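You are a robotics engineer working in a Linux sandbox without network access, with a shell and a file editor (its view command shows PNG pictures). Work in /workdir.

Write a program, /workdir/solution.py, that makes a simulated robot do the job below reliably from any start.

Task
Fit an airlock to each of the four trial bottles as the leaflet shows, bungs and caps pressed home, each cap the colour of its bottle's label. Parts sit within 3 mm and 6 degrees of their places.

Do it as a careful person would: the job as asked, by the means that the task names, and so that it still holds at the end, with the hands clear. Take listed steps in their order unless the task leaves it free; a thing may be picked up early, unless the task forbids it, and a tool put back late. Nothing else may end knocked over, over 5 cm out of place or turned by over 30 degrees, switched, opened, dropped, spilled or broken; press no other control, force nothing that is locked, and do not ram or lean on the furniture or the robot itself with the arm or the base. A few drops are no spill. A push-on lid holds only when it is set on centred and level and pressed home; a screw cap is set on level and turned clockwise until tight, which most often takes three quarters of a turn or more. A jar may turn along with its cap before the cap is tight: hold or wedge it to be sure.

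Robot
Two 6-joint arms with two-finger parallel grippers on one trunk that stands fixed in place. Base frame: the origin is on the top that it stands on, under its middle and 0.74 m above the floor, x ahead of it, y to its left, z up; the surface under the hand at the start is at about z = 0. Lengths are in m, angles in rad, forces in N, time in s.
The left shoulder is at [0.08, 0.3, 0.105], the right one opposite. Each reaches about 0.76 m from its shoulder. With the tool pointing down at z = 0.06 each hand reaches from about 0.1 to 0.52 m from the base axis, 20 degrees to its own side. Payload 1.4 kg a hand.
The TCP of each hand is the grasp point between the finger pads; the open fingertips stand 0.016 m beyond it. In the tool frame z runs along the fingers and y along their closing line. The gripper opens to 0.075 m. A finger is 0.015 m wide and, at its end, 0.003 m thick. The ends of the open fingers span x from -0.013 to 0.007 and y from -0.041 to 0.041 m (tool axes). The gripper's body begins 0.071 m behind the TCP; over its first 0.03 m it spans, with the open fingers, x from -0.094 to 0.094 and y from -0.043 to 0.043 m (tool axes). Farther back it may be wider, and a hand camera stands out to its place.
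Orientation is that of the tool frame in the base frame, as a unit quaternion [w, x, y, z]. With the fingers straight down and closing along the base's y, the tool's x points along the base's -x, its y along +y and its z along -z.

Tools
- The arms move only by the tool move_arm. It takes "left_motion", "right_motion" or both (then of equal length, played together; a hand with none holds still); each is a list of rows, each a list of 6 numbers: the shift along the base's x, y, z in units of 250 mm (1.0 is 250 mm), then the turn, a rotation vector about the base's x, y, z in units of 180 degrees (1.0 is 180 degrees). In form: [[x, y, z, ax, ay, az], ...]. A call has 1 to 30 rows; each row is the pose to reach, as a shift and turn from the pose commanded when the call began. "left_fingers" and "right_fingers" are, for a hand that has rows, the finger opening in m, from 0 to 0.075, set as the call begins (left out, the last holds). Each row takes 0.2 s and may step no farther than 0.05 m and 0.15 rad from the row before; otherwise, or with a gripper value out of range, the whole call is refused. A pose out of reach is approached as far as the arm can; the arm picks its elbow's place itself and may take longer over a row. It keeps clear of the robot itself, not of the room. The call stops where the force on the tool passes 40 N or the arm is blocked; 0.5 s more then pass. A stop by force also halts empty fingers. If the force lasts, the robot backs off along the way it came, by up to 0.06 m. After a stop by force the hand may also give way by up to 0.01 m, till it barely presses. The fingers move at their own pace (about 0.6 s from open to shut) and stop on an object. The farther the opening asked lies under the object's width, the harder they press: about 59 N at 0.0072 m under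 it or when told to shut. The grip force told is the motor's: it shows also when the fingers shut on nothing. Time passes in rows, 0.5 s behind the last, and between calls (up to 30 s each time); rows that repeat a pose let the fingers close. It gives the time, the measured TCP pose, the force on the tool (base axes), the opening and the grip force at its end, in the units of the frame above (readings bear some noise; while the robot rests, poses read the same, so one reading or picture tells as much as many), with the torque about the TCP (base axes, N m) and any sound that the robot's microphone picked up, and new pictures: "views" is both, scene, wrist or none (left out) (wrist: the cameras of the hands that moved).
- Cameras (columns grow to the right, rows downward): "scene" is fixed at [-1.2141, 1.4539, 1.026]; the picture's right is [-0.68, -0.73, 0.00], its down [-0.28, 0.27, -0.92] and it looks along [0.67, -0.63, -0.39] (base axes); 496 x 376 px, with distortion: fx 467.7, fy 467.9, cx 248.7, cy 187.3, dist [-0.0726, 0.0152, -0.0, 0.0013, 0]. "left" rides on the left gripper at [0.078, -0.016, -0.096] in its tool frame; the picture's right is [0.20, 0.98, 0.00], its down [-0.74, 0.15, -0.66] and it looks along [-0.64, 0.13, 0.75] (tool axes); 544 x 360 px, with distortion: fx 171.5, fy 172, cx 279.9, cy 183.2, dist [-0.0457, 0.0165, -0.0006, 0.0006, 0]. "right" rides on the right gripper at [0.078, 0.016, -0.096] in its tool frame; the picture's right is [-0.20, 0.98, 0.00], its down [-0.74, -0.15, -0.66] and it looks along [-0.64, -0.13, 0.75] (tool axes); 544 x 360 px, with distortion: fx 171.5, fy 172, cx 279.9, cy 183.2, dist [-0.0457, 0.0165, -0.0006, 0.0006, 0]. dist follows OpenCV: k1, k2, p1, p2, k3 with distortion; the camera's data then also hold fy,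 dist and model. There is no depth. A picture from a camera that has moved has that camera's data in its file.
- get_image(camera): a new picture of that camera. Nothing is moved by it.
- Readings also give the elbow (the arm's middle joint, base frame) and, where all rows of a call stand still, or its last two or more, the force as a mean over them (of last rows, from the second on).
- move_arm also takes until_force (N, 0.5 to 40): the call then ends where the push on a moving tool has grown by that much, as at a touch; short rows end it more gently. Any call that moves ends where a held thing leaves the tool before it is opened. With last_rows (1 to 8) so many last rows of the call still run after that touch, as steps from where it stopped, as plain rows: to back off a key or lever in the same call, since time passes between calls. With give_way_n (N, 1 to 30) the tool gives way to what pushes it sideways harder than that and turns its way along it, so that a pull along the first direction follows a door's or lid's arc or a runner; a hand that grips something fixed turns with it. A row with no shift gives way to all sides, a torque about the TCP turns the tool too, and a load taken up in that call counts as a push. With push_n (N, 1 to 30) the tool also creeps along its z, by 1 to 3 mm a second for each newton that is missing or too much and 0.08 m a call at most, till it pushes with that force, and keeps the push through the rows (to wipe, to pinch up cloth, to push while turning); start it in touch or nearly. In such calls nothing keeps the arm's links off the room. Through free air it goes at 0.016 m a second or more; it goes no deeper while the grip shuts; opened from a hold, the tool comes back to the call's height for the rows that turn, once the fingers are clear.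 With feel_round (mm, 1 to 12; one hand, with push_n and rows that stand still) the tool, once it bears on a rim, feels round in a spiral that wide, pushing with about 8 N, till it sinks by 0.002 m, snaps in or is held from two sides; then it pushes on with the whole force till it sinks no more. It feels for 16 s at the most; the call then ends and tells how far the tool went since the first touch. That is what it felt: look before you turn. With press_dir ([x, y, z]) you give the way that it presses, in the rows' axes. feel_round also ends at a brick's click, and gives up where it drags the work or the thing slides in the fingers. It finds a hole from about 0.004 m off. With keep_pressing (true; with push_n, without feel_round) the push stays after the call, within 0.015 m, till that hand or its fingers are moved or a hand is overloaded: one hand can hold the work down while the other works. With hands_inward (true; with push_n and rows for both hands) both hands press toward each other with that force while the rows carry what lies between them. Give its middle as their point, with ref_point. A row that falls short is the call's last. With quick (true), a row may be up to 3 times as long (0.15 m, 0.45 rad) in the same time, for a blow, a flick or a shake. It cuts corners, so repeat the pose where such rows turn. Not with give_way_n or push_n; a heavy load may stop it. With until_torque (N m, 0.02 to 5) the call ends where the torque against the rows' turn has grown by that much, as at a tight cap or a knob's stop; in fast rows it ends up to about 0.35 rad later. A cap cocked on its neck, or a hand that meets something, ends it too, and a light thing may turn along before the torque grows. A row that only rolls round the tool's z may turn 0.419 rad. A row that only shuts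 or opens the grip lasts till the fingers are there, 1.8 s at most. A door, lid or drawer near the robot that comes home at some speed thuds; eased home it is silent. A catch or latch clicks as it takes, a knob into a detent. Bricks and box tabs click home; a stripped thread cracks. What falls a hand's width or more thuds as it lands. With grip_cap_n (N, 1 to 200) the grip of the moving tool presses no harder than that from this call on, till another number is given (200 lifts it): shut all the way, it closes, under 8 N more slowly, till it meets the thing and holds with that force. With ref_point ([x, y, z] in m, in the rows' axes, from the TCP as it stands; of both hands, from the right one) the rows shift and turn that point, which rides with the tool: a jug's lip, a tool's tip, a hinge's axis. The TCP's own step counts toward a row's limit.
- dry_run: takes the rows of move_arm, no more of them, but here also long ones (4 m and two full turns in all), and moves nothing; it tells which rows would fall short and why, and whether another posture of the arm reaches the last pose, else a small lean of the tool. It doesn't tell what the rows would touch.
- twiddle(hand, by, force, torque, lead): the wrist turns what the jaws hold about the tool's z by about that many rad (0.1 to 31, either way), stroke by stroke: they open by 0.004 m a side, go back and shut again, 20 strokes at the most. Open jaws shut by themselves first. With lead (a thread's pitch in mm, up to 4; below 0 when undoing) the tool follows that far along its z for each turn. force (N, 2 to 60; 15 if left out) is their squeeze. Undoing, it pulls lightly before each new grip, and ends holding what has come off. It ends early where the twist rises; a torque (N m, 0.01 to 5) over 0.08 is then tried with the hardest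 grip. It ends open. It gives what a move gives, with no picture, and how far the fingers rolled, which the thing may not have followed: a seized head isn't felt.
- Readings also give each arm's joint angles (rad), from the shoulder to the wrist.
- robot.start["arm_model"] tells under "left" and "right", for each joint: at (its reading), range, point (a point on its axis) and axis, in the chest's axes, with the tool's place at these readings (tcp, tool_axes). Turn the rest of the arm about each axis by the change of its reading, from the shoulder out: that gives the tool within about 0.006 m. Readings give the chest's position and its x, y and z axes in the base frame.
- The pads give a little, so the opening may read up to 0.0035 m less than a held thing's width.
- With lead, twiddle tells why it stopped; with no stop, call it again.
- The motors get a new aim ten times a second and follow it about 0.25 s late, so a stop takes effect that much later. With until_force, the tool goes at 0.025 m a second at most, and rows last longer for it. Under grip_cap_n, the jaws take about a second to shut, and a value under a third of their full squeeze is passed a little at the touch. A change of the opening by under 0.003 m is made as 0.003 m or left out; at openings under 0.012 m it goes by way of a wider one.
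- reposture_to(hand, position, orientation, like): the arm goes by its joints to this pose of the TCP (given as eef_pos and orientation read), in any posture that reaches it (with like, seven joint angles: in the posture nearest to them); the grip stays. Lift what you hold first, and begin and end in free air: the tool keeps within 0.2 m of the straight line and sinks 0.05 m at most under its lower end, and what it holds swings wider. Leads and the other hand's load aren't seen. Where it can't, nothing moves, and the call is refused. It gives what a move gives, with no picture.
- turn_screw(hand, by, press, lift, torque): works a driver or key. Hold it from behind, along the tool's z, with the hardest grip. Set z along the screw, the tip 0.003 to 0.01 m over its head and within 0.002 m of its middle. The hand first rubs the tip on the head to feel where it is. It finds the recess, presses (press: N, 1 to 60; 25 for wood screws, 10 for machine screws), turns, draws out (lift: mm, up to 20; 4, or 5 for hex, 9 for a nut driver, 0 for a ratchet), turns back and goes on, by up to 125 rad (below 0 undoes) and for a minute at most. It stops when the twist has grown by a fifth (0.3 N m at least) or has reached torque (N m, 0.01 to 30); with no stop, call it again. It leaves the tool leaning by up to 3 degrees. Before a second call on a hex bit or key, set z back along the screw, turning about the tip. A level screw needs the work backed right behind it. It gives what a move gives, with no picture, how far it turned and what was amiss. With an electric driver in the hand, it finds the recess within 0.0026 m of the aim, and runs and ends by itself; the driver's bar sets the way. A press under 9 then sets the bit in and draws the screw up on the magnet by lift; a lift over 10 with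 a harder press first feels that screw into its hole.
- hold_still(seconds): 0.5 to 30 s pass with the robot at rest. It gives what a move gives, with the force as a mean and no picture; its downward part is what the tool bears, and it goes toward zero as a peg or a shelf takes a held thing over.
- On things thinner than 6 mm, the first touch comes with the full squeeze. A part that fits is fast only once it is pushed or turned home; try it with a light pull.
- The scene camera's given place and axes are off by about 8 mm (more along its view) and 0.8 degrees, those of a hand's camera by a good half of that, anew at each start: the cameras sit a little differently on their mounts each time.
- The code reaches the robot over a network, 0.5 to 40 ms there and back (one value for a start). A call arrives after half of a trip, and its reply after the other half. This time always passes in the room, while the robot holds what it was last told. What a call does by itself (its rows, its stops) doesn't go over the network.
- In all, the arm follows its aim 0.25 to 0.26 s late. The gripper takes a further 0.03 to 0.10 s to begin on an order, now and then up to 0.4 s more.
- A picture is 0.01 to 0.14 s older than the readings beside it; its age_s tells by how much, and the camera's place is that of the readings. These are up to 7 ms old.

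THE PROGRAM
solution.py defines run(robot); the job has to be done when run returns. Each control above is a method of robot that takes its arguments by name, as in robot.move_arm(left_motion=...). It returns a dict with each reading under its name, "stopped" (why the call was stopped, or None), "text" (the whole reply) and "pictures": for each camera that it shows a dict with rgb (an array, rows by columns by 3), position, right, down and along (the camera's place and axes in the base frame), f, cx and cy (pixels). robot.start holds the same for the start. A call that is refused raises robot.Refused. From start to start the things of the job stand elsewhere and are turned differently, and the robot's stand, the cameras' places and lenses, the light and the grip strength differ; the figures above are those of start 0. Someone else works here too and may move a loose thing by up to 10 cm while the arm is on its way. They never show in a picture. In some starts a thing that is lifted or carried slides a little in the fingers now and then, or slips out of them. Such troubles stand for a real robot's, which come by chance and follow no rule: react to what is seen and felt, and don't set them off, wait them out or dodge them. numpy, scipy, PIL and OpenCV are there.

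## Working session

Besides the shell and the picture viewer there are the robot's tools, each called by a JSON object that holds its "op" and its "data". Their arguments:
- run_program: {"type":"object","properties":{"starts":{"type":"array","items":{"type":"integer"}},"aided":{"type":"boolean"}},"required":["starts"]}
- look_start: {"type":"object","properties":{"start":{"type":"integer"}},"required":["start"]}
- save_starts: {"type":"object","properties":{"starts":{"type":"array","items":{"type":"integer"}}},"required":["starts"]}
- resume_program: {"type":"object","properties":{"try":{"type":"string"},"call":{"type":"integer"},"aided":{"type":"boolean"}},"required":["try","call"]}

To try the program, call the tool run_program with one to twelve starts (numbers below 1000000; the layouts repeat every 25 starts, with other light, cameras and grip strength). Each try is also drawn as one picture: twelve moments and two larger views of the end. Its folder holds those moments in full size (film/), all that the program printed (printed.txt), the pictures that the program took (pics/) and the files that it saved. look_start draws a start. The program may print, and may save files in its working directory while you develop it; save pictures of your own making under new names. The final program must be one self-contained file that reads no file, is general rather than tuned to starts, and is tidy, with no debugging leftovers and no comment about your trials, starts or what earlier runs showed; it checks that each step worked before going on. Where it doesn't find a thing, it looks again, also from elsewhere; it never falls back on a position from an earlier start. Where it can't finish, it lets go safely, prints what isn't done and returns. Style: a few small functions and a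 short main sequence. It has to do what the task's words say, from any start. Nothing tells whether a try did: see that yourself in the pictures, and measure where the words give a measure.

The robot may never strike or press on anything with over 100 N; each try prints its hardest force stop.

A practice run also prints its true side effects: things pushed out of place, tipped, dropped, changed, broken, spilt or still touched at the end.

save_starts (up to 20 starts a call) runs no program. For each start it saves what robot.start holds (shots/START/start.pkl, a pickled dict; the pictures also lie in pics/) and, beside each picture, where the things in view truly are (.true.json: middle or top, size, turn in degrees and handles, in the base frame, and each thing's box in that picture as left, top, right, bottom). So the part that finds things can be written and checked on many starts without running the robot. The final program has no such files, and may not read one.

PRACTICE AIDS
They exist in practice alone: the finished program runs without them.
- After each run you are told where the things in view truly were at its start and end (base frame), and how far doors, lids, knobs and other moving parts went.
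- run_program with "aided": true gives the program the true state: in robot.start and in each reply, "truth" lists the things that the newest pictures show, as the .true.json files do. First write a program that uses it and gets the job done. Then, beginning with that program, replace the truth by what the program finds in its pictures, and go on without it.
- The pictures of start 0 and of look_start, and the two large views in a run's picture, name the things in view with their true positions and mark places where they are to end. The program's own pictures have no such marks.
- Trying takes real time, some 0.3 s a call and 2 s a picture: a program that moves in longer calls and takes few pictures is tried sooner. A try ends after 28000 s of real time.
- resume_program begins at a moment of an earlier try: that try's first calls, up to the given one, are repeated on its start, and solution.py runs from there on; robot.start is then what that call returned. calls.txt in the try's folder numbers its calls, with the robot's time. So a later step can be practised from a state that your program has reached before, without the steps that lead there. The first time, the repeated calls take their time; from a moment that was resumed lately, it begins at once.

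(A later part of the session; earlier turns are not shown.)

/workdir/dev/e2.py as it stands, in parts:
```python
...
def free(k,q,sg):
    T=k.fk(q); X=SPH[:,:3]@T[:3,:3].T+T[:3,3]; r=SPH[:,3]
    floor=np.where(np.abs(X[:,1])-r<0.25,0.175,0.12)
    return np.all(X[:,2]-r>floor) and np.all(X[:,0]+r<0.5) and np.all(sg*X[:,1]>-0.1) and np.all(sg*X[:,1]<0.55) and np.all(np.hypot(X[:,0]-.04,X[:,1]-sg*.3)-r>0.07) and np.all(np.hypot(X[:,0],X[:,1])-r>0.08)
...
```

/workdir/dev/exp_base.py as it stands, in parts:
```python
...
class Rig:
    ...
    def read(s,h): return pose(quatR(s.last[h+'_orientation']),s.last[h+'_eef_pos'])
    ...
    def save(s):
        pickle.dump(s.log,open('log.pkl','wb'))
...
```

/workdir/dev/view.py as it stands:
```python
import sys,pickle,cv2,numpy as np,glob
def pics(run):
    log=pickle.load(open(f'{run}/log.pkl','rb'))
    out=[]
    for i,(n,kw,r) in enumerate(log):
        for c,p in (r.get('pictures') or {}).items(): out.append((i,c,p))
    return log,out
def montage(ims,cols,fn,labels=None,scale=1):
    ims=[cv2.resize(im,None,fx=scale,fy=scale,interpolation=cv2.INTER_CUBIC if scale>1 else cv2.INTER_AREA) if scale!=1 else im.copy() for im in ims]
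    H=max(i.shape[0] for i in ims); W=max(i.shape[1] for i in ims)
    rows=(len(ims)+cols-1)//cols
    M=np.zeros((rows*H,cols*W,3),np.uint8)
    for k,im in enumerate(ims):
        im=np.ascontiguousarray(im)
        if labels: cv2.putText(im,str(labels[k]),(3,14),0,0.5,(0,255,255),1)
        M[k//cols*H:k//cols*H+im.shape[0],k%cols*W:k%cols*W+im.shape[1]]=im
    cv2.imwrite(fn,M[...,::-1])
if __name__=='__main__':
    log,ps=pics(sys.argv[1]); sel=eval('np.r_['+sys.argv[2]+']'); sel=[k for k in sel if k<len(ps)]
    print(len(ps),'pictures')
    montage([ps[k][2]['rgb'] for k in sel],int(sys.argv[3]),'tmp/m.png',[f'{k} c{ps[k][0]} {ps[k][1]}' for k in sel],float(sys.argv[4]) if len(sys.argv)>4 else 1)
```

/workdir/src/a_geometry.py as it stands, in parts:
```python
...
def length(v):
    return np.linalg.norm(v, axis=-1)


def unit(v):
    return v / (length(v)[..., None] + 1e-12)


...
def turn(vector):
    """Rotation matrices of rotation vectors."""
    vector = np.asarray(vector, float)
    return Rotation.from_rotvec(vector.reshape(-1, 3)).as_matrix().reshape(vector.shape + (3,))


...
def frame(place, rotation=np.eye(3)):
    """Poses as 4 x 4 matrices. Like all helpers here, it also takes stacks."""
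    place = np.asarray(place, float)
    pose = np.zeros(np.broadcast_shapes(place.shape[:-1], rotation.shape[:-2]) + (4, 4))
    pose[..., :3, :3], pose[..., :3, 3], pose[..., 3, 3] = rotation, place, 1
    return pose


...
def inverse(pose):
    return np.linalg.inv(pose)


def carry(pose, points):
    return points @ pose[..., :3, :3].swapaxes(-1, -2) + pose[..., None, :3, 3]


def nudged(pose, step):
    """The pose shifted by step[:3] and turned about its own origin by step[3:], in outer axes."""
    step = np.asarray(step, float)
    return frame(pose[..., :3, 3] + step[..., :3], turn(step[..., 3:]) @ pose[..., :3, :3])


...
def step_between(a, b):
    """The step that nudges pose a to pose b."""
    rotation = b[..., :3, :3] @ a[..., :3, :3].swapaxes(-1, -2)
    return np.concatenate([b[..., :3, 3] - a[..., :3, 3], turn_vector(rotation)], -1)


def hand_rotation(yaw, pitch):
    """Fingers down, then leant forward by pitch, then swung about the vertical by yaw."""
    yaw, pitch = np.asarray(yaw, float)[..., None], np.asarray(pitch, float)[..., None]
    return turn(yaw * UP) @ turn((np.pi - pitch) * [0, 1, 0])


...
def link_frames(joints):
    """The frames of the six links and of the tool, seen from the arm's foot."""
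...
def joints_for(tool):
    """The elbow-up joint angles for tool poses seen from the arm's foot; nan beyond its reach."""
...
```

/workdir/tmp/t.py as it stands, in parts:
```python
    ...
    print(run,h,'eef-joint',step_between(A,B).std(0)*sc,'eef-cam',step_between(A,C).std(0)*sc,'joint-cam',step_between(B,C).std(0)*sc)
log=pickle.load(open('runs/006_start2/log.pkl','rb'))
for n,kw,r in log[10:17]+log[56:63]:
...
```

```bash
cd /workdir; cat > src/b_shapes.py <<'E'
# ---------------------------------------------------------------------------- shapes


class Shape:
    """Solids (centre, half sizes, round or not) and edge samples (point, direction, two face normals)."""

    def __init__(self, solids, edges):
        self.solids = np.reshape(solids, (-1, 7)).astype(float)
        self.edges = np.reshape(edges, (-1, 4, 3)).astype(float)

    def __add__(self, other):
        return Shape(np.vstack([self.solids, other.solids]), np.vstack([self.edges, other.edges]))


def box(half_x, half_y, bottom, top, x=0.0, y=0.0):
    centre = np.array([x, y, (bottom + top) / 2])
    half, edges = np.array([half_x, half_y, (top - bottom) / 2]), []
    for i in range(3):
        along, a, b = np.roll(np.eye(3), i, 0)
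        steps = np.arange(0.002 - half @ along, half @ along, 0.006)
        edges += [[centre + half * (u + v) + t * along, along, u, v] for u in (a, -a) for v in (b, -b) for t in steps]
    return Shape([*centre, *half, 0], edges)


def cone(bottom, top, bottom_radius, top_radius=None, sides=40):
    top_radius = top_radius or bottom_radius

    def spoke(i):
        return np.array([np.cos(2 * np.pi * i / sides), np.sin(2 * np.pi * i / sides), 0])

    def face(i):
        return unit(spoke(i) * (top - bottom) + UP * (bottom_radius - top_radius))

    edges = []
    for i in range(sides):
        low, high = bottom_radius * spoke(i) + bottom * UP, top_radius * spoke(i) + top * UP
        around = np.cross(UP, spoke(i))
        edges += [[low, around, face(i), -UP], [high, around, face(i), UP]]
        edges += [[low + t * unit(high - low), unit(high - low), face(i - 0.5), face(i + 0.5)]
                  for t in np.arange(0.001, length(high - low), 0.0025)]
    radius = (bottom_radius + top_radius) / 2
    return Shape([0, 0, (bottom + top) / 2, radius, radius, (top - bottom) / 2, 1], edges)


class Thing:
    """A shape at a pose, with the name of the colour that it shows."""

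    def __init__(self, shape, pose, colour=None):
        self.shape, self.pose, self.colour = shape, pose, colour

    @property
    def place(self):
        return self.pose[:3, 3]

    @property
    def axis(self):
        return self.pose[:3, 2]


class Scene:
    """The solids of some things, for distances and lines of sight."""

    def __init__(self, things):
        self.inward = inverse(np.concatenate([t.pose @ frame(t.shape.solids[:, :3]) for t in things]))
        solids = np.concatenate([t.shape.solids for t in things])
        self.half, self.round = solids[:, 3:6], solids[:, 6] > 0

    def gaps(self, points, within=0.03):
        """Each point's distance from the nearest solid, negative inside, cut off at `within`."""
        flat = points.reshape(-1, 3)
        nearest = np.full(len(flat), within)
        for inward, half, is_round in zip(self.inward, self.half, self.round):
            local = np.abs(inward[:3, :3] @ flat.T + inward[:3, 3:])
            near = np.nonzero((local < half[:, None] + within).all(0))[0]
            beyond = local[:, near].T - half
            if is_round:
                beyond = np.c_[np.hypot(*local[:2, near]) - half[0], beyond[:, 2]]
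            gap = length(np.maximum(beyond, 0)) + np.minimum(beyond.max(1), 0)
            nearest[near] = np.minimum(nearest[near], gap)
        return nearest.reshape(points.shape[:-1])

    def hides(self, eye, points):
        """Which points lie behind a solid, seen from the eye."""
        start = carry(self.inward, eye[None])
        way, half = carry(self.inward, points) - start + 1e-9, self.half[:, None] - 0.0012
        first, last = (-start - np.sign(way) * half) / way, (-start + np.sign(way) * half) / way
        square = dot(way[..., :2], way[..., :2])
        middle = -dot(start[..., :2], way[..., :2]) / square
        chord = middle ** 2 - (dot(start[..., :2], start[..., :2]) - half[..., 0] ** 2) / square
        chord = np.sign(chord) * np.sqrt(np.abs(chord))
        first[self.round, :, :2] = (middle - chord)[self.round, :, None]
        last[self.round, :, :2] = (middle + chord)[self.round, :, None]
        return (np.maximum(first.max(-1), 0) < np.minimum(last.min(-1), 1)).any(0)


# ---------------------------------------------------------------------------- the workplace
# Places are in the board's frame: from the middle of the mat, on the table, x away from the robot.

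MAT_HALF, MAT_TOP = np.array([0.16, 0.38]), 0.009
NECKS = np.array([[-0.06, y, 0.146] for y in (0.12, 0.04, -0.04, -0.12)])

MAT = Thing(box(*MAT_HALF, 0, MAT_TOP), np.eye(4), "not wood")
RACK = Thing(box(0.046, 0.175, MAT_TOP, 0.021) + box(0.028, 0.175, 0.114, 0.122), frame([-0.06, 0, 0]), "wood")
BLOCK = Thing(box(0.049, 0.049, MAT_TOP, 0.036), frame([0.075, 0.26, 0]), "wood")
BOTTLE_NECKS = [Thing(cone(-0.022, 0, 0.018), frame(neck), "not wood") for neck in NECKS]
LANDMARKS = [MAT, RACK, BLOCK, *BOTTLE_NECKS]
FURNITURE = LANDMARKS + [
    *(Thing(cone(-0.125, -0.04, 0.034), frame(neck)) for neck in NECKS),                    # bottles
    *(Thing(cone(0.02, 0.127, 0.007), frame([-0.06, y, 0])) for y in (-0.165, 0.165)),      # the rack's posts
    Thing(box(1, 1, -0.2, 0), np.eye(4)),                                                   # table
    Thing(box(0.2, 1, 0, 1, x=0.57) + box(1, 0.2, 0, 1, y=-0.85), np.eye(4)),               # walls
    Thing(box(0.02, 0.215, 0, 0.305, x=0.02), frame([0.178, 0, 0], turn([0, 0.53, 0]))),    # leaflet
]
E
cat > src/c_vision.py <<'E'
# ---------------------------------------------------------------------------- pictures


def ramp(value, low, high):
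    return np.clip((value - low) / (high - low), 0, 1)


def pick_pixels(image, pixels):
    pixels = pixels.astype(np.float32).reshape(-1, pixels.shape[-2], 2)
    return cv2.remap(image, pixels, None, cv2.INTER_LINEAR, borderMode=cv2.BORDER_REPLICATE)


class View:
    """A hand camera's picture, with the camera's true pose as far as it is known."""

    def __init__(self, picture, joints, pose):
        self.image = cv2.GaussianBlur(picture["rgb"].astype(np.float32), (0, 0), 0.7)
        self.focus, self.centre = np.array([picture["f"], picture["fy"]]), np.array([picture["cx"], picture["cy"]])
        self.distortion, self.joints, self.pose = picture["dist"], joints, pose
        self.free = np.ones(self.image.shape[:2], np.uint8)
        self.maps, self.evidence = {}, None

    @property
    def eye(self):
        return self.pose[:3, 3]

    def project(self, points):
        local = (points - self.eye) @ self.pose[:3, :3]
        flat = local[..., :2] / np.maximum(local[..., 2:], 1e-3)
        k1, k2, p1, p2, _ = self.distortion
        square = np.minimum(dot(flat, flat), 6)[..., None]
        scale = 1 + k1 * square + k2 * square ** 2 + 2 * (flat @ [p2, p1])[..., None]
        return self.focus * (flat * scale + square * [p2, p1]) + self.centre

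    def shows(self, pixels):
        """Which pixels lie in the picture and clear of the camera's own hand."""
        corner = np.array(self.free.shape[::-1]) - 3
        column, row = np.moveaxis(np.clip(pixels, 0, corner).astype(int), -1, 0)
        return ((pixels > 2) & (pixels < corner)).all(-1) & (self.free[row, column] > 0)

    def likeness(self, colour):
        if colour not in self.maps:
            self.maps[colour] = colour_map(self, colour).astype(np.float32)
        return self.maps[colour]


def colour_map(view, colour):
    red, green, blue = np.moveaxis(view.image, -1, 0)
    wood = ramp(red - 0.8 * blue, 10, 80)
    return wood if colour == "wood" else 1 - wood


def outline(view, thing, scene):
    """The visible points of a thing's outline, their pixels, outward normals and pixel gradients."""
    edges = thing.shape.edges @ thing.pose[:3, :3].T
    sight = edges[:, 0] + thing.place - view.eye
    on = (dot(edges[:, 2], sight) > 0) != (dot(edges[:, 3], sight) > 0)
    edges, sight = edges[on], sight[on]
    pixels = view.project(view.eye + sight)
    on = view.shows(pixels)
    on[on] = ~scene.hides(view.eye, view.eye + sight[on])
    edges, sight, pixels = edges[on], sight[on], pixels[on]
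    points, outward = view.eye + sight, unit(np.cross(edges[:, 1], sight))
    outward *= np.sign(dot(outward, edges[:, 2] + edges[:, 3]))[:, None]
    normals = unit(view.project(points + 1e-4 * edges[:, 1]) - pixels) @ [[0, 1], [-1, 0]]
    rate = dot(view.project(points + 1e-4 * outward) - pixels, normals)[:, None] / 1e-4
    return points, pixels, normals * np.sign(rate), outward * np.abs(rate)


def edge_offsets(view, colour, pixels, normals, reach):
    """How far along each normal the colour ends, in pixels, and how clearly."""
    steps = np.arange(-reach - 2, reach + 2.1, 0.5)
    lines = pixels[:, None] + steps[:, None] * normals[:, None]
    colours, like = pick_pixels(view.image, lines), pick_pixels(view.likeness(colour), lines)
    contrast = length(colours[:, 5:-3] - colours[:, 3:-5]) * ramp(like[:, :-8] - like[:, 8:], 0, 0.5)
    contrast *= view.shows(lines[:, 4:-4])
    steps, each = steps[4:-4], np.arange(len(pixels))
    best = np.argmax(np.sqrt(contrast) * np.exp(-0.5 * (steps / reach) ** 2), 1).clip(1, len(steps) - 2)
    best = (best + np.argmax([contrast[each, best + i] for i in (-1, 0, 1)], 0) - 1).clip(1, len(steps) - 2)
    before, peak, after = (contrast[each, best + i] for i in (-1, 0, 1))
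    fine = np.clip(0.5 * (before - after) / np.minimum(before - 2 * peak + after, -1e-6), -0.5, 0.5)
    return steps[best] + 0.5 * fine, ramp(peak, 4, 20) * (peak >= np.maximum(before, after))


def edge_evidence(view, things, scene, reach, pivot):
    """Normal equations for the nudge about the pivot that brings the things onto their edges."""
    weight, pull, spread = np.zeros((6, 6)), np.zeros(6), max(0.5, reach / 3)
    for thing in things:
        points, pixels, normals, gradients = outline(view, thing, scene)
        if len(points):
            offsets, clarity = edge_offsets(view, thing.colour, pixels, normals, reach)
            slopes = np.c_[gradients, np.cross(points - pivot, gradients)]
            trust = clarity / (1 + (offsets / spread) ** 2) ** 2 / (3 * spread ** 2)
            weight, pull = weight + (slopes.T * trust) @ slopes, pull + slopes.T @ (trust * offsets)
    return weight, pull


def softened(weight, pull, spread):
    """The evidence that is left once an independent error of this spread is allowed for."""
    soft = np.linalg.inv(np.eye(6) + weight * spread ** 2)
    return soft @ weight, soft @ pull


# ---------------------------------------------------------------------------- calibration

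ERROR_SPREAD = np.repeat([0.02, 0.02, 0.05, 0.05, 0.006, 0.006], 3)     # foot, joint zeros, camera mount
PLAY = np.repeat([0.0005, 0.0015], 3)                                   # what no such error explains


class Calibration:
    """An arm's true foot, joint zeros and camera mount, found from the board's edges in its pictures."""

    def __init__(self, foot, mount):
        self.rough_foot, self.rough_mount = foot, mount
        self.errors, self.records = np.zeros(18), []

    @property
    def foot(self):
        return nudged(self.rough_foot, self.errors[:6])

    @property
    def mount(self):
        return nudged(self.rough_mount, self.errors[12:])

    def links(self, joints):
        return self.foot @ link_frames(joints + self.errors[6:12])

    def tool(self, joints):
        return self.links(joints)[..., 6, :, :]

    def joints(self, tool):
        return joints_for(inverse(self.foot) @ tool) - self.errors[6:12]

    def camera(self, joints):
        return self.tool(joints) @ self.mount

    def fit(self, views, scene, reaches):
        """Take in the views, narrowing the search for edges step by step, and correct their poses."""
        for reach in reaches:
            marks = LANDMARKS if reach < 10 else LANDMARKS[:3]
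            evidence = [edge_evidence(view, marks, scene, reach, view.eye) for view in views]
            fresh = [(view.joints, view.pose, *softened(weight, -pull, PLAY))
                     for view, (weight, pull) in zip(views, evidence)]
            self.solve(self.records + fresh)
            for view, (joints, pose, weight, pull) in zip(views, fresh):
                step = step_between(pose, self.camera(joints))
                view.pose = nudged(pose, step + PLAY ** 2 * (pull - weight @ step))
        self.records += fresh

    def solve(self, records):
        joints, poses, weights, pulls = map(np.array, zip(*records))
        errors, steps = self.errors, []
        for change in np.vstack([np.zeros(18), 1e-5 * np.eye(18)]):
            self.errors = errors + change
            steps.append(step_between(poses, self.camera(joints)))
        slopes = np.moveaxis((np.array(steps[1:]) - steps[0]) / 1e-5, 0, 1)
        weight = (slopes @ weights @ slopes.swapaxes(1, 2)).sum(0) + np.diag(ERROR_SPREAD ** -2)
        pull = (slopes @ (pulls[..., None] - weights @ steps[0][..., None])).sum(0)[:, 0]
        self.errors = errors + np.linalg.solve(weight, pull - errors / ERROR_SPREAD ** 2)
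E
cat > dev/lib.py <<'E'
import sys,pickle,glob,time,os
sys.path.insert(0,'/workdir/dev')
from view import pics,montage
for _f in sorted(glob.glob('/workdir/src/[a-y]_*.py')): exec(compile(open(_f).read(),_f,'exec'))
np.set_printoptions(precision=2,suppress=True,linewidth=190)
SC=np.r_[[1000]*3,[57.3]*3]
def read_pose(r,h): return frame(np.array(r[h+'_eef_pos'])-[.06,.3 if h=='left' else -.3,0],Rotation.from_quat(np.roll(r[h+'_orientation'],-1)).as_matrix())
def cam_of(p,h): return frame(p['position']-[.06,.3 if h=='left' else -.3,0],Rotation.from_matrix(np.array([p['right'],p['down'],p['along']]).T).as_matrix())
def draw(view,things,scene,sc=2,col=(0,255,0)):
    im=cv2.resize(view.image.clip(0,255).astype(np.uint8),None,fx=sc,fy=sc,interpolation=cv2.INTER_CUBIC)
    for t in things:
        for u in outline(view,t,scene)[1]:
            x,y=((u+.5)*sc-.5).round().astype(int); im[y,x]=col
            if sc<3: im[y,min(x+1,im.shape[1]-1)]=col
    return im
E
cat > tmp/cal.py <<'E'
import sys; sys.path.insert(0,'dev')
from lib import *
def load(run,mat,h,sel=None):
    log,ps=pics(run); st=log[0][2]
    cal=Calibration(frame([.06-mat[0],(.3 if h=='left' else -.3)-mat[1],0]),inverse(read_pose(st,h))@cam_of(st['pictures'][h],h))
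    V=[]
    for k,(i,c,p) in enumerate(ps):
        if c!=h: continue
        while h+'_eef_pos' not in log[i][2]: i-=1
        q=joints_for(read_pose(log[i][2],h)); v=View(p,q,cal.camera(q)); v.k=k; v.r=log[i][2]; V.append(v)
    m=np.percentile([v.image.max(2) for v in V[:9]],80,axis=0)<105; m[:130]=0
    for v in V: v.free=1-cv2.dilate(m.astype(np.uint8),np.ones((7,7)))
    return cal,V
S=Scene(FURNITURE)
if __name__=='__main__':
  ims=[]
  for run,mat in [('006_start2',(.355,0)),('005_start1',(.355,.05)),('005_start10',(.355,-.05)),('005_start21',(.305,-.05))]:
    for h in('left','right'):
        cal,V=load('runs/'+run,mat,h); V=V[:9] if run[2]=='6' else V[::4]
        t=time.time(); cal.fit(V,S,[28,22,16,12,9,6,4,3,2,2]); e=cal.errors
        print(run,h,round(time.time()-t,1),e[:6]*SC,e[6:12]*57.3,e[12:]*SC, np.std([step_between(v.pose,cal.camera(v.joints)) for v in V],0)*SC)
        ims.append(draw(V[5],LANDMARKS,S,1))
  montage(ims,3,'tmp/m.png')
E
python3 tmp/cal.py
```

```text
006_start2 left 0.5 [12.69 -0.28 -5.1  -0.26 -0.83 -0.05] [-0.31  0.65 -0.17  2.82 -1.06 -1.88] [-2.81  7.09 -3.47  0.06 -0.4  -0.07] [0.19 0.32 0.22 0.04 0.04 0.04]
006_start2 right 0.5 [-1.87  1.87 -3.   -0.1  -0.63  0.  ] [ 0.02  0.33 -0.25 -0.39  0.95 -0.1 ] [-4.28 -1.9   5.41 -0.25  0.03  0.01] [0.19 0.21 0.19 0.03 0.03 0.04]
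005_start1 left 0.7 [ 5.28 -0.78 -5.95 -0.1  -0.4   0.05] [ 0.31  0.2  -0.4   1.53  0.56  0.69] [ 8.98 -6.42 -9.86  0.04 -0.14  0.05] [0.26 0.23 0.19 0.04 0.03 0.04]
005_start1 right 0.7 [ 6.93 -3.62 -3.84 -0.19 -0.6  -0.06] [-0.35  0.16 -0.7   2.3  -1.11  3.97] [-2.22  1.84  0.35 -0.03 -0.01  0.04] [0.21 0.28 0.24 0.04 0.04 0.05]
005_start10 left 0.7 [-13.33   0.14  -0.9    0.13  -0.62   0.04] [ 0.27  0.81 -0.49 -3.09  0.23 -1.55] [ 2.96  4.38 -2.59  0.5   0.18 -0.06] [0.24 0.18 0.12 0.04 0.02 0.07]
005_start10 right 0.7 [10.49 -2.83 -5.   -0.16 -1.2  -0.12] [-0.76  0.84 -0.33  2.62 -3.25 -2.8 ] [-1.99 -3.94 -1.48  0.33 -0.4  -0.01] [0.12 0.13 0.15 0.03 0.04 0.05]
005_start21 left 0.7 [ 8.02 -7.56 -5.81  0.1  -1.17 -0.06] [-0.38  0.81  0.07  1.28 -2.28  5.77] [ 5.38  3.17 -3.2  -0.18 -0.04  0.06] [0.13 0.24 0.17 0.02 0.03 0.04]
005_start21 right 0.7 [-13.83  -1.76   0.82  -0.29  -0.6   -0.02] [-0.12  0.32  0.22 -3.94 -0.36  1.94] [ 3.96 -0.18  0.12  0.27 -0.36  0.03] [0.21 0.28 0.17 0.05 0.03 0.06]
```

View /workdir/tmp/m.png

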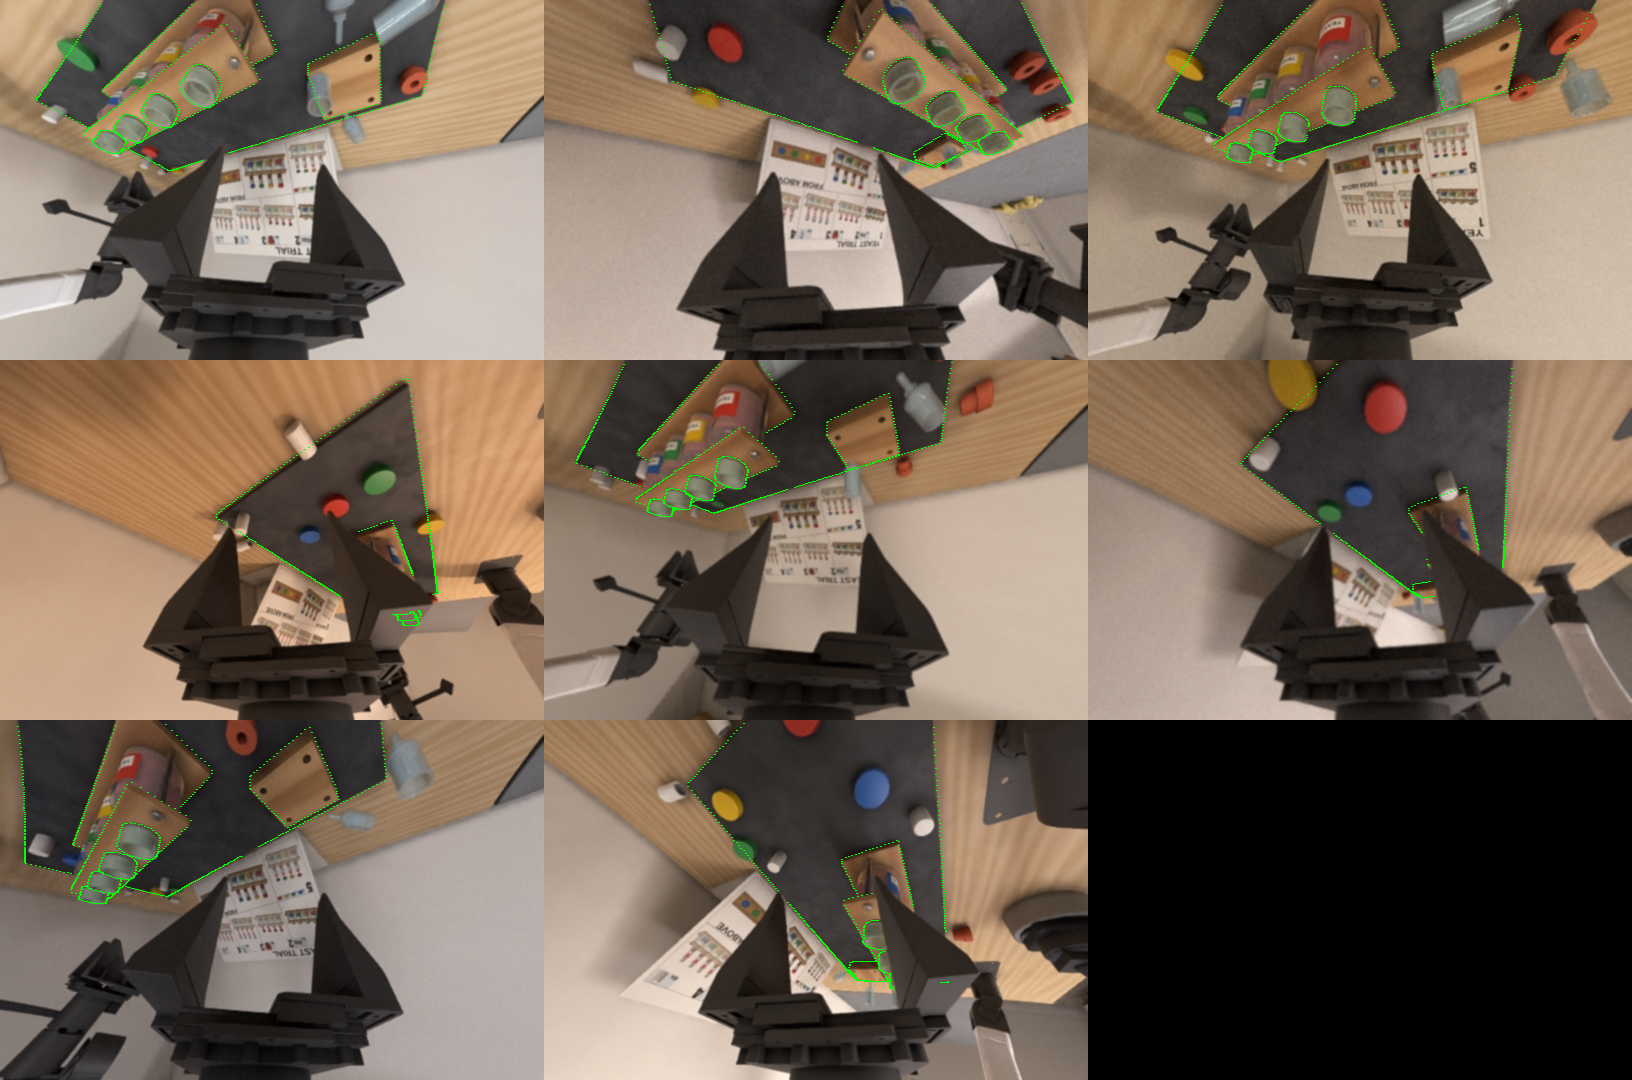

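```bash
cd /workdir; cat > tmp/hand.py <<'E'
import sys; sys.path.insert(0,'dev'); sys.path.insert(0,'tmp')
from cal import *
C={};W={}
for h in('left','right'):
    cal,V=load('runs/006_start2',(.355,0),h); cal.fit(V[:9],S,[28,22,16,12,9,6,4,3,2,2]); C[h]=cal; W[h]=V
    for v in V[9:]: v.pose=cal.camera(v.joints)
ext=[v for v in W['right'] if 31<=v.k<=40]
xs=np.arange(-.15,.12,.001); ys=np.arange(-.11,.11,.001); zs=np.arange(-.27,.03,.001)
G=np.stack(np.meshgrid(xs,ys,zs,indexing='ij'),-1).reshape(-1,3).astype(np.float32)
keep=np.arange(len(G))
for v,own in [(v,0) for v in ext]+[(v,1) for v in W['left'] if v.k in(11,16)]:
    T=C['left'].tool(joints_for(read_pose(v.r,'left')))
    m=(v.image.max(2)<(115 if own else 95)).astype(np.uint8)
    m=cv2.morphologyEx(m,cv2.MORPH_CLOSE,np.ones((3,3)))
    if not own: m=cv2.dilate(m,np.ones((2,2)))
    P=carry(T,G[keep]); u=v.project(P).round().astype(int); z=(P-v.eye)@v.pose[:3,2]
    ins=(u[:,0]>=0)&(u[:,0]<544)&(u[:,1]>=0)&(u[:,1]<360)&(z>.03)
    ok=~ins; ok[ins]=m[u[ins,1],u[ins,0]]>0
    keep=keep[ok]
O=np.zeros(len(G),bool); O[keep]=1; O=O.reshape(len(xs),len(ys),len(zs)); np.save('tmp/occ.npy',np.packbits(O))
def pan(A,a,b):
    im=cv2.resize(np.where(A>0,200-np.minimum(A*3,170),255).astype(np.uint8),None,fx=3,fy=3,interpolation=cv2.INTER_NEAREST); im=np.dstack([im]*3)
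    for i,t in enumerate(np.round(a*1000).astype(int)):
        if t%20==0: im[i*3+1,::2]=(255,0,0); cv2.putText(im,str(t),(0,i*3),0,.4,(0,0,255))
    for i,t in enumerate(np.round(b*1000).astype(int)):
        if t%20==0: im[::2,i*3+1]=(255,0,0); cv2.putText(im,str(t),(i*3,12),0,.4,(0,0,255))
    return im
montage([pan(O.sum(1).T,zs,xs),pan(O.sum(0).T,zs,ys)],2,'tmp/m.png')
for z in (.014,.01,.005,0,-.005,-.01,-.02,-.03,-.04,-.05,-.06,-.07,-.08,-.09,-.1,-.12,-.14):
    k=np.argmin(abs(zs-z)); s=''
    for sg in(1,-1):
        i,j=np.nonzero(O[:,:,k]&(sg*ys>0)[None]&(xs<.03)[:,None])
        if len(i): s+=f'  x {1000*xs[i].min():.0f}..{1000*xs[i].max():.0f} y {1000*ys[j].min():.0f}..{1000*ys[j].max():.0f}'
    print(z,s)
E
python3 tmp/hand.py
```

```text
0.014 
0.01   x -6..4 y 38..41  x -5..6 y -41..-39
0.005   x -10..5 y 36..45  x -10..6 y -44..-37
0   x -15..6 y 34..47  x -15..6 y -48..-36
-0.005   x -21..6 y 33..50  x -20..6 y -50..-35
-0.01   x -26..6 y 32..51  x -25..6 y -53..-34
-0.02   x -35..7 y 30..56  x -34..7 y -58..-33
-0.03   x -44..7 y 29..62  x -44..9 y -64..-31
-0.04   x -60..7 y 18..68  x -56..8 y -70..-30
-0.05   x -81..9 y 9..72  x -78..8 y -70..-4
-0.06   x -94..8 y 0..76  x -94..8 y -69..-1
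-0.07   x -91..9 y 0..74  x -95..1 y -67..-1
-0.08   x -94..5 y 0..69  x -94..5 y -64..-1
-0.09   x -93..-3 y 0..87  x -93..-3 y -61..-1
-0.1   x -92..-15 y 0..94  x -93..-16 y -59..-1
-0.12   x -89..28 y 0..108  x -72..29 y -53..-1
-0.14   x -78..-16 y 0..109  x -129..-17 y -48..-1
```

View /workdir/tmp/m.png

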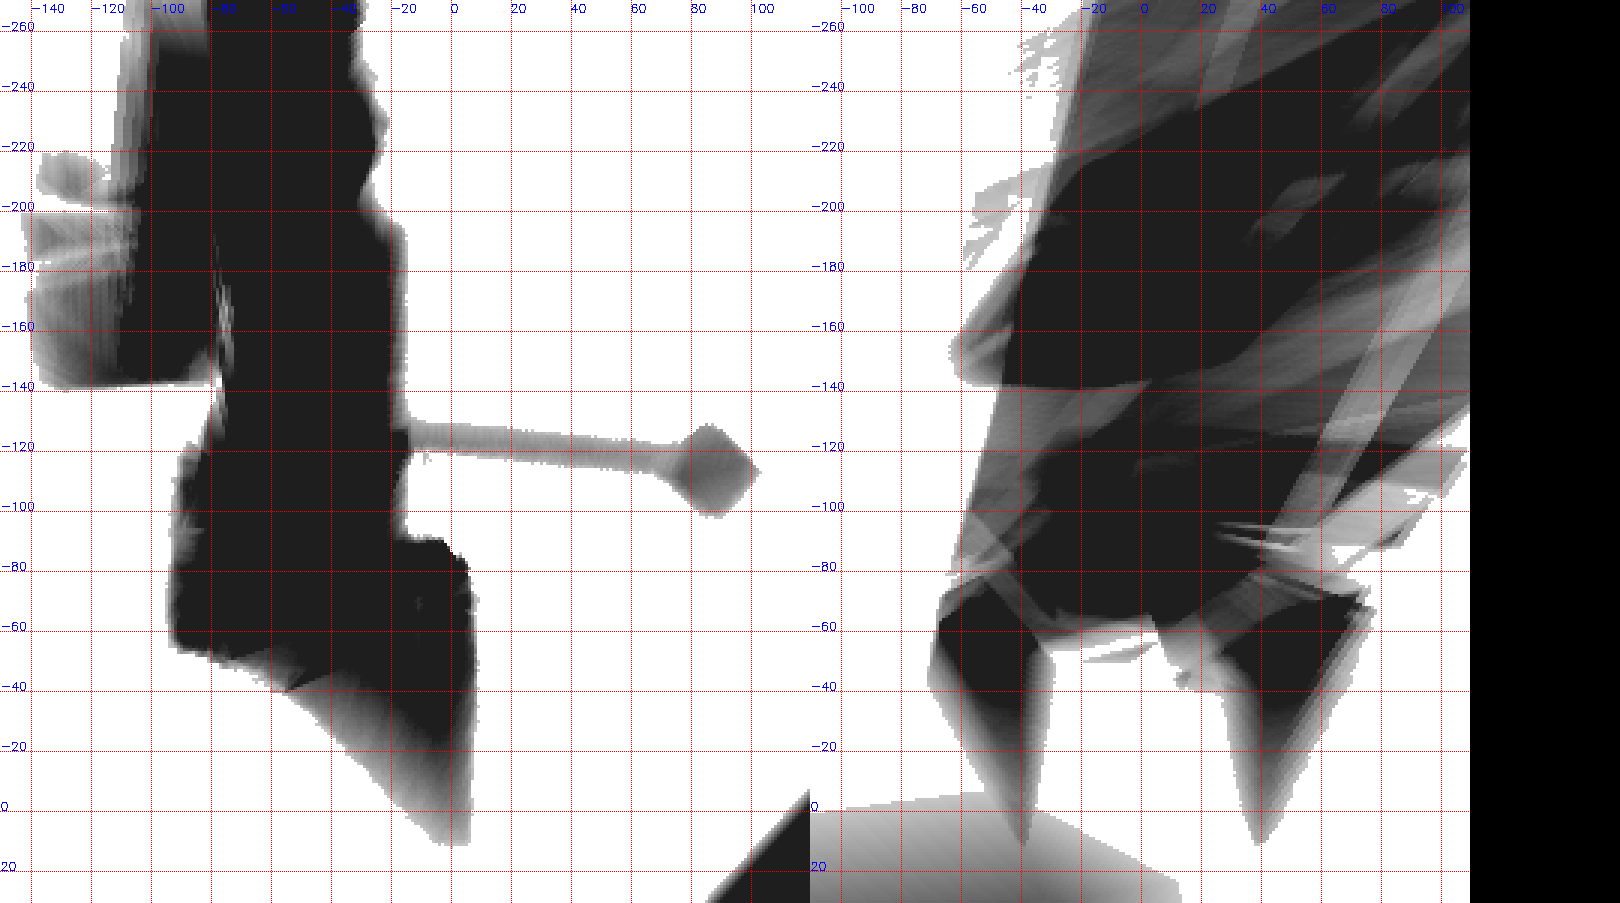

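```bash
cd /workdir; cat > tmp/tips.py <<'E'
import sys; sys.path.insert(0,'dev'); sys.path.insert(0,'tmp')
from cal import *
from scipy.optimize import least_squares
ims=[]
for run,mat in [('006_start2',(.355,0)),('005_start1',(.355,.05)),('005_start10',(.355,-.05)),('005_start21',(.305,-.05))]:
    for h in('left','right'):
        cal,V=load('runs/'+run,mat,h); V=V[:9] if run[2]=='6' else V
        cal.fit(V,S,[28,22,16,12,9,6,4,3,2,2])
        v=V[0]; v.pose=cal.mount
        g=np.percentile([w.image[...,0] for w in V],90,axis=0).astype(np.float32)
        tips=[]
        for s in(1,-1):
            u=v.project(np.array([.007,s*.039,.012])).round().astype(int)
            z=cv2.resize(g[u[1]-12:u[1]+20,u[0]-16:u[0]+16],None,fx=8,fy=8,interpolation=cv2.INTER_CUBIC)
            m=z<(np.percentile(z,60)+np.percentile(z,5))/2; r=np.nonzero(m.any(1))[0][0]; c=np.nonzero(m[r+6])[0].mean()
            tips.append(u+[-16,-12]+(np.array([c,r])+.5)/8-.5)
            z=np.dstack([z]*3).clip(0,255).astype(np.uint8)
            for x,zz in[(.007,.016),(.007,.012),(.007,0),(-.008,.016)]:
                cv2.circle(z,tuple(((v.project(np.array([x,s*.0375,zz]))-u+[16,12]+.5)*8).astype(int).tolist()),2,(255,0,0),-1)
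            ims.append(z)
        o=least_squares(lambda p:np.ravel([v.project(np.array([p[0],p[1]+s*.0387,p[2]+s*p[3]]))-t for s,t in zip((1,-1),tips)]),[.007,0,.012,0],x_scale=1e-3)
        print(run,h,o.x*1000,cal.errors[12:]*SC,cal.errors[6:12]*57.3)
montage(ims,6,'tmp/m.png')
E
python3 tmp/tips.py
```

```text
006_start2 left [ 7.66 -0.49  9.43 -0.3 ] [-2.81  7.09 -3.47  0.06 -0.4  -0.07] [-0.31  0.65 -0.17  2.82 -1.06 -1.88]
006_start2 right [ 7.28  0.89  9.14 -0.5 ] [-4.28 -1.9   5.41 -0.25  0.03  0.01] [ 0.02  0.33 -0.25 -0.39  0.95 -0.1 ]
005_start1 left [ 7.05 -0.72  8.75  0.28] [ 8.89 -5.86 -9.97  0.09 -0.13  0.04] [ 0.28  0.12 -0.09  1.27  0.68  0.67]
005_start1 right [ 7.38  0.77 11.31 -0.5 ] [-1.26  1.15 -1.18 -0.14 -0.05  0.05] [-0.3   0.33 -0.52  1.89 -1.08  3.91]
005_start10 left [ 7.4  -0.52  8.41  0.34] [ 1.96  4.64 -3.26  0.5   0.31 -0.06] [ 0.31  0.8  -0.   -3.46  0.37 -1.55]
005_start10 right [ 7.28  0.5  11.01  0.06] [-1.72 -3.6  -1.13  0.3  -0.4  -0.02] [-0.73  0.93 -0.57  2.75 -3.2  -2.86]
005_start21 left [ 7.36 -0.22  8.53  0.2 ] [ 4.79  3.93 -2.77  0.04  0.01  0.05] [-0.23  0.65  0.4   1.11 -2.22  5.91]
005_start21 right [ 7.09  0.69 10.38 -0.06] [ 3.68 -0.27 -0.56  0.28 -0.32  0.03] [-0.17  0.38  0.18 -3.99 -0.4   1.91]
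```

View /workdir/tmp/m.png

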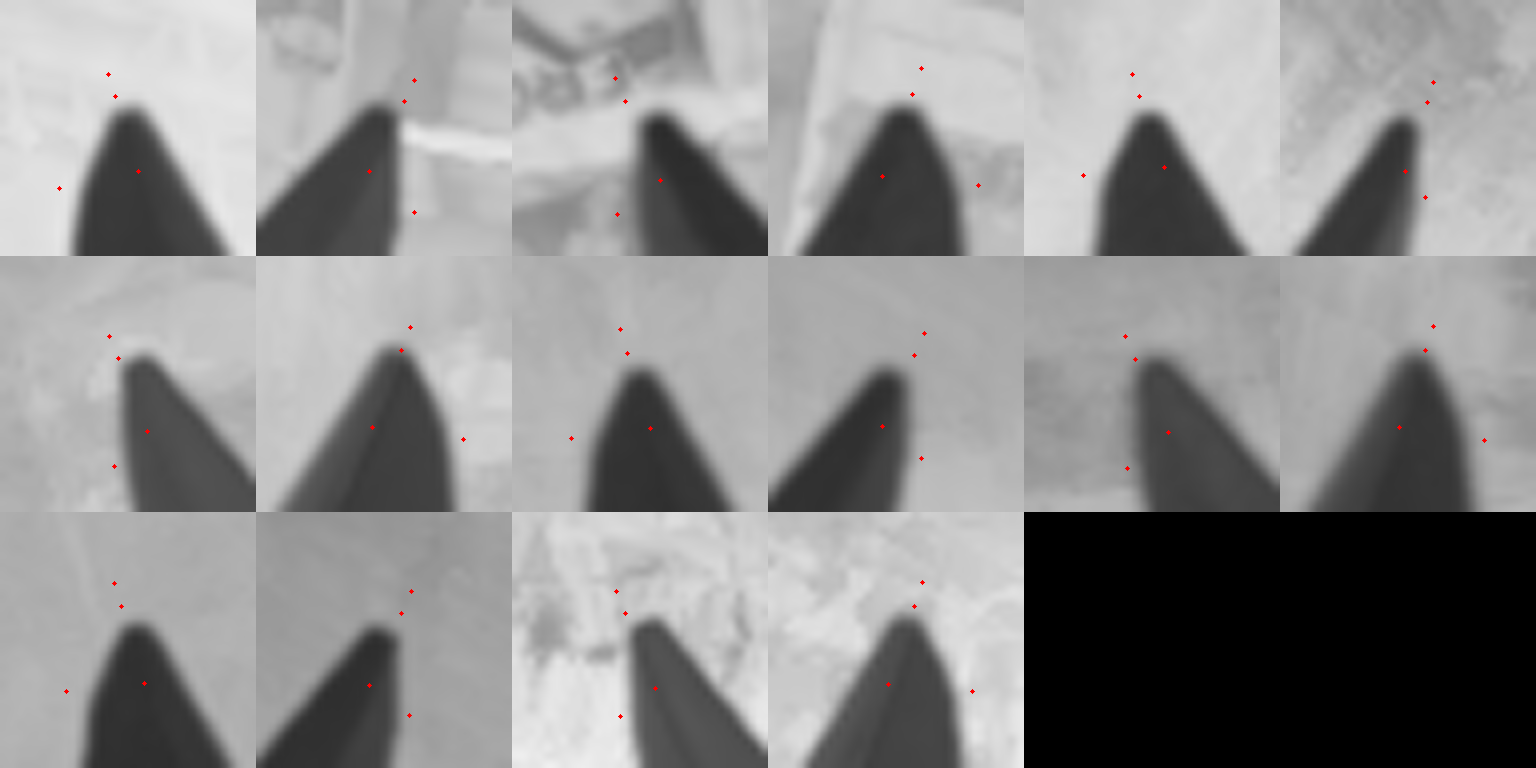

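```bash
cd /workdir
cat > tmp/reach2.py <<'E'
import sys; sys.path.insert(0,'dev')
from lib import *
yaw,pit=np.meshgrid(np.radians(np.arange(-180,180,10)),np.radians(np.arange(-40,100,5)),indexing='ij')
R=hand_rotation(yaw,pit)
def ok(p):
    q=joints_for(frame(p,R)); return ((q>JOINT_LOW+.06)&(q<JOINT_HIGH-.06)).all(-1)
for x in(.245,.295):
  for z in(.18,.22,.26):
    s=''
    for y in(.17,.12,.04,-.04,-.12,-.17):
        o=ok(np.array([x-.06,y-.3,z])); ps=np.degrees(pit[0][o.any(0)])
        k=np.nonzero(o.sum(0)>=4)[0]; 
        s+=f' | y{y:5.2f} {ps.min():3.0f}'+(f' ({np.degrees(pit[0][k[0]]):.0f}: yaw {np.degrees(yaw[o[:,k[0]],0]).min():.0f}..{np.degrees(yaw[o[:,k[0]],0]).max():.0f})' if len(k) else '')
    print(x,z,s)
print('table: min pitch at yaw radial, z=.02/.07; yaw range at pitch -20, 0, 30')
for r in np.arange(.06,.62,.04):
    s=f'{r:.2f}'
    for z in(.025,.07):
        o=ok(np.array([r,0,z])); ps=np.degrees(pit[0][o[18]])
        s+=f' | {ps.min():.0f}..{ps.max():.0f}' if len(ps) else ' | none'
        for p in(-20,0,30): s+=' '+''.join('#' if a else '.' for a in o[18:,(p+40)//5])
    print(s)
E
python3 tmp/reach2.py
```

```text
0.245 0.18  | y 0.17 -40 (-40: yaw -180..110) | y 0.12 -40 (-40: yaw -180..90) | y 0.04 -40 (-40: yaw -180..70) | y-0.04 -40 (-40: yaw -180..170) | y-0.12 -40 (25: yaw -100..-30) | y-0.17 -40 (30: yaw -90..-50)
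0.245 0.22  | y 0.17 -40 (-40: yaw -180..110) | y 0.12 -40 (-40: yaw -180..90) | y 0.04 -40 (-40: yaw -180..70) | y-0.04 -40 (20: yaw -80..-40) | y-0.12 -40 (30: yaw -90..-40) | y-0.17 -40 (40: yaw -100..-40)
0.245 0.26  | y 0.17 -40 (30: yaw -60..-10) | y 0.12 -40 (25: yaw -60..-30) | y 0.04 -40 (25: yaw -70..-40) | y-0.04 -40 (30: yaw -90..-30) | y-0.12  35 (35: yaw -80..-50) | y-0.17  45 (45: yaw -90..-40)
0.295 0.18  | y 0.17 -40 (-40: yaw -160..100) | y 0.12 -40 (-40: yaw -170..90) | y 0.04 -40 (-40: yaw -170..80) | y-0.04 -40 (-40: yaw -180..70) | y-0.12 -40 (25: yaw -80..-40) | y-0.17 -40 (35: yaw -90..-40)
0.295 0.22  | y 0.17 -40 (-40: yaw -160..100) | y 0.12 -40 (-40: yaw -170..90) | y 0.04 -40 (-40: yaw -170..80) | y-0.04 -40 (-40: yaw -180..70) | y-0.12 -40 (35: yaw -90..-30) | y-0.17  40 (40: yaw -80..-50)
0.295 0.26  | y 0.17 -40 (25: yaw -50..-10) | y 0.12 -40 (25: yaw -60..-20) | y 0.04 -40 (30: yaw -80..-10) | y-0.04 -40 (30: yaw -70..-40) | y-0.12  40 (40: yaw -80..-40) | y-0.17  45 (50: yaw -90..-40)
table: min pitch at yaw radial, z=.02/.07; yaw range at pitch -20, 0, 30
0.06 | -40..30 ################.. ###############... #######........... | -40..35 ############...... ###########....... ##................
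0.10 | -40..35 #################. ##############.... #########......... | -40..40 ###############... ##############.... #########.........
0.14 | -40..45 ################.. ##############.... ##########........ | -35..50 ################.. ##############.... ##########........
0.18 | -40..50 ###############... #############..... ##########........ | -30..60 ###############... #############..... ##########........
0.22 | -35..50 ##############.... #############..... ###########....... | -25..65 ##############.... #############..... ###########.......
0.26 | -30..55 ##############.... #############..... ###########....... | -20..65 ##############.... #############..... ###########.......
0.30 | -25..65 ##############.... #############..... ###########....... | -15..70 ...###########.... #############..... ###########.......
0.34 | -15..75 ..###########..... #############..... ###########....... | -10..80 ......#######..... #############..... ###########.......
0.38 | -10..80 .....########..... #############..... ###########....... | -5..85 .......######..... #############..... ###########.......
0.42 | -5..80 .......######..... #############..... ###########....... | 0..85 ........#####..... #############..... ##########........
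0.46 | 5..85 ........#####..... ..##########...... ###########....... | 10..90 .........####..... ........####...... #########.........
0.50 | 10..85 ..........###..... .........###...... #########......... | 15..90 ...........##..... .................. ########..........
0.54 | 20..90 ...........##..... .................. #######........... | 25..95 ............#..... .................. ######............
0.58 | 30..95 .................. .................. ####.............. | 35..95 .................. .................. ..................
0.62 | 40..95 .................. .................. .................. | 40..95 .................. .................. ..................
```

```bash
cd /workdir; cat > tmp/t.py <<'E'
import sys; sys.path.insert(0,'dev'); sys.path.insert(0,'tmp')
from cal import *
ims=[]
F=np.array([[7,0,11],[-6,0,11],[7,3,11],[-6,3,11],[7,0,-60],[7,26,-57],[-58,0,-40],[-50,26,-50],[-90,0,-60],[-90,26,-70]])/1000
B=np.array([[x,y,z] for x in(-94,7) for y in(-46,46) for z in(-56,-95)]+[[x,y,-140] for x in(-74,-14) for y in (-30,30)])/1000
for h,ks in(('left',(11,13,15)),('right',(25,27,29))):
    cal,V=load('runs/006_start2',(.355,0),h); cal.fit(V[:9],S,[28,22,16,12,9,6,4,3,2,2])
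    for v in V:
        if v.k in ks:
            v.pose=cal.mount; w=v.r[h+'_gripper_width']; im=np.ascontiguousarray((255*(v.image/255)**.6).astype(np.uint8))
            for P in[(F+[0,w/2,0])*[1,s,1] for s in(1,-1)]+[B]:
                u=v.project(P); cv2.polylines(im,[cv2.convexHull(u.round().astype(np.int32))],True,(0,255,0))
            ims.append(im[120:,70:480])
montage(ims,3,'tmp/m.png',scale=1.4)
E
python3 tmp/t.py
```

```text
(no output)
```

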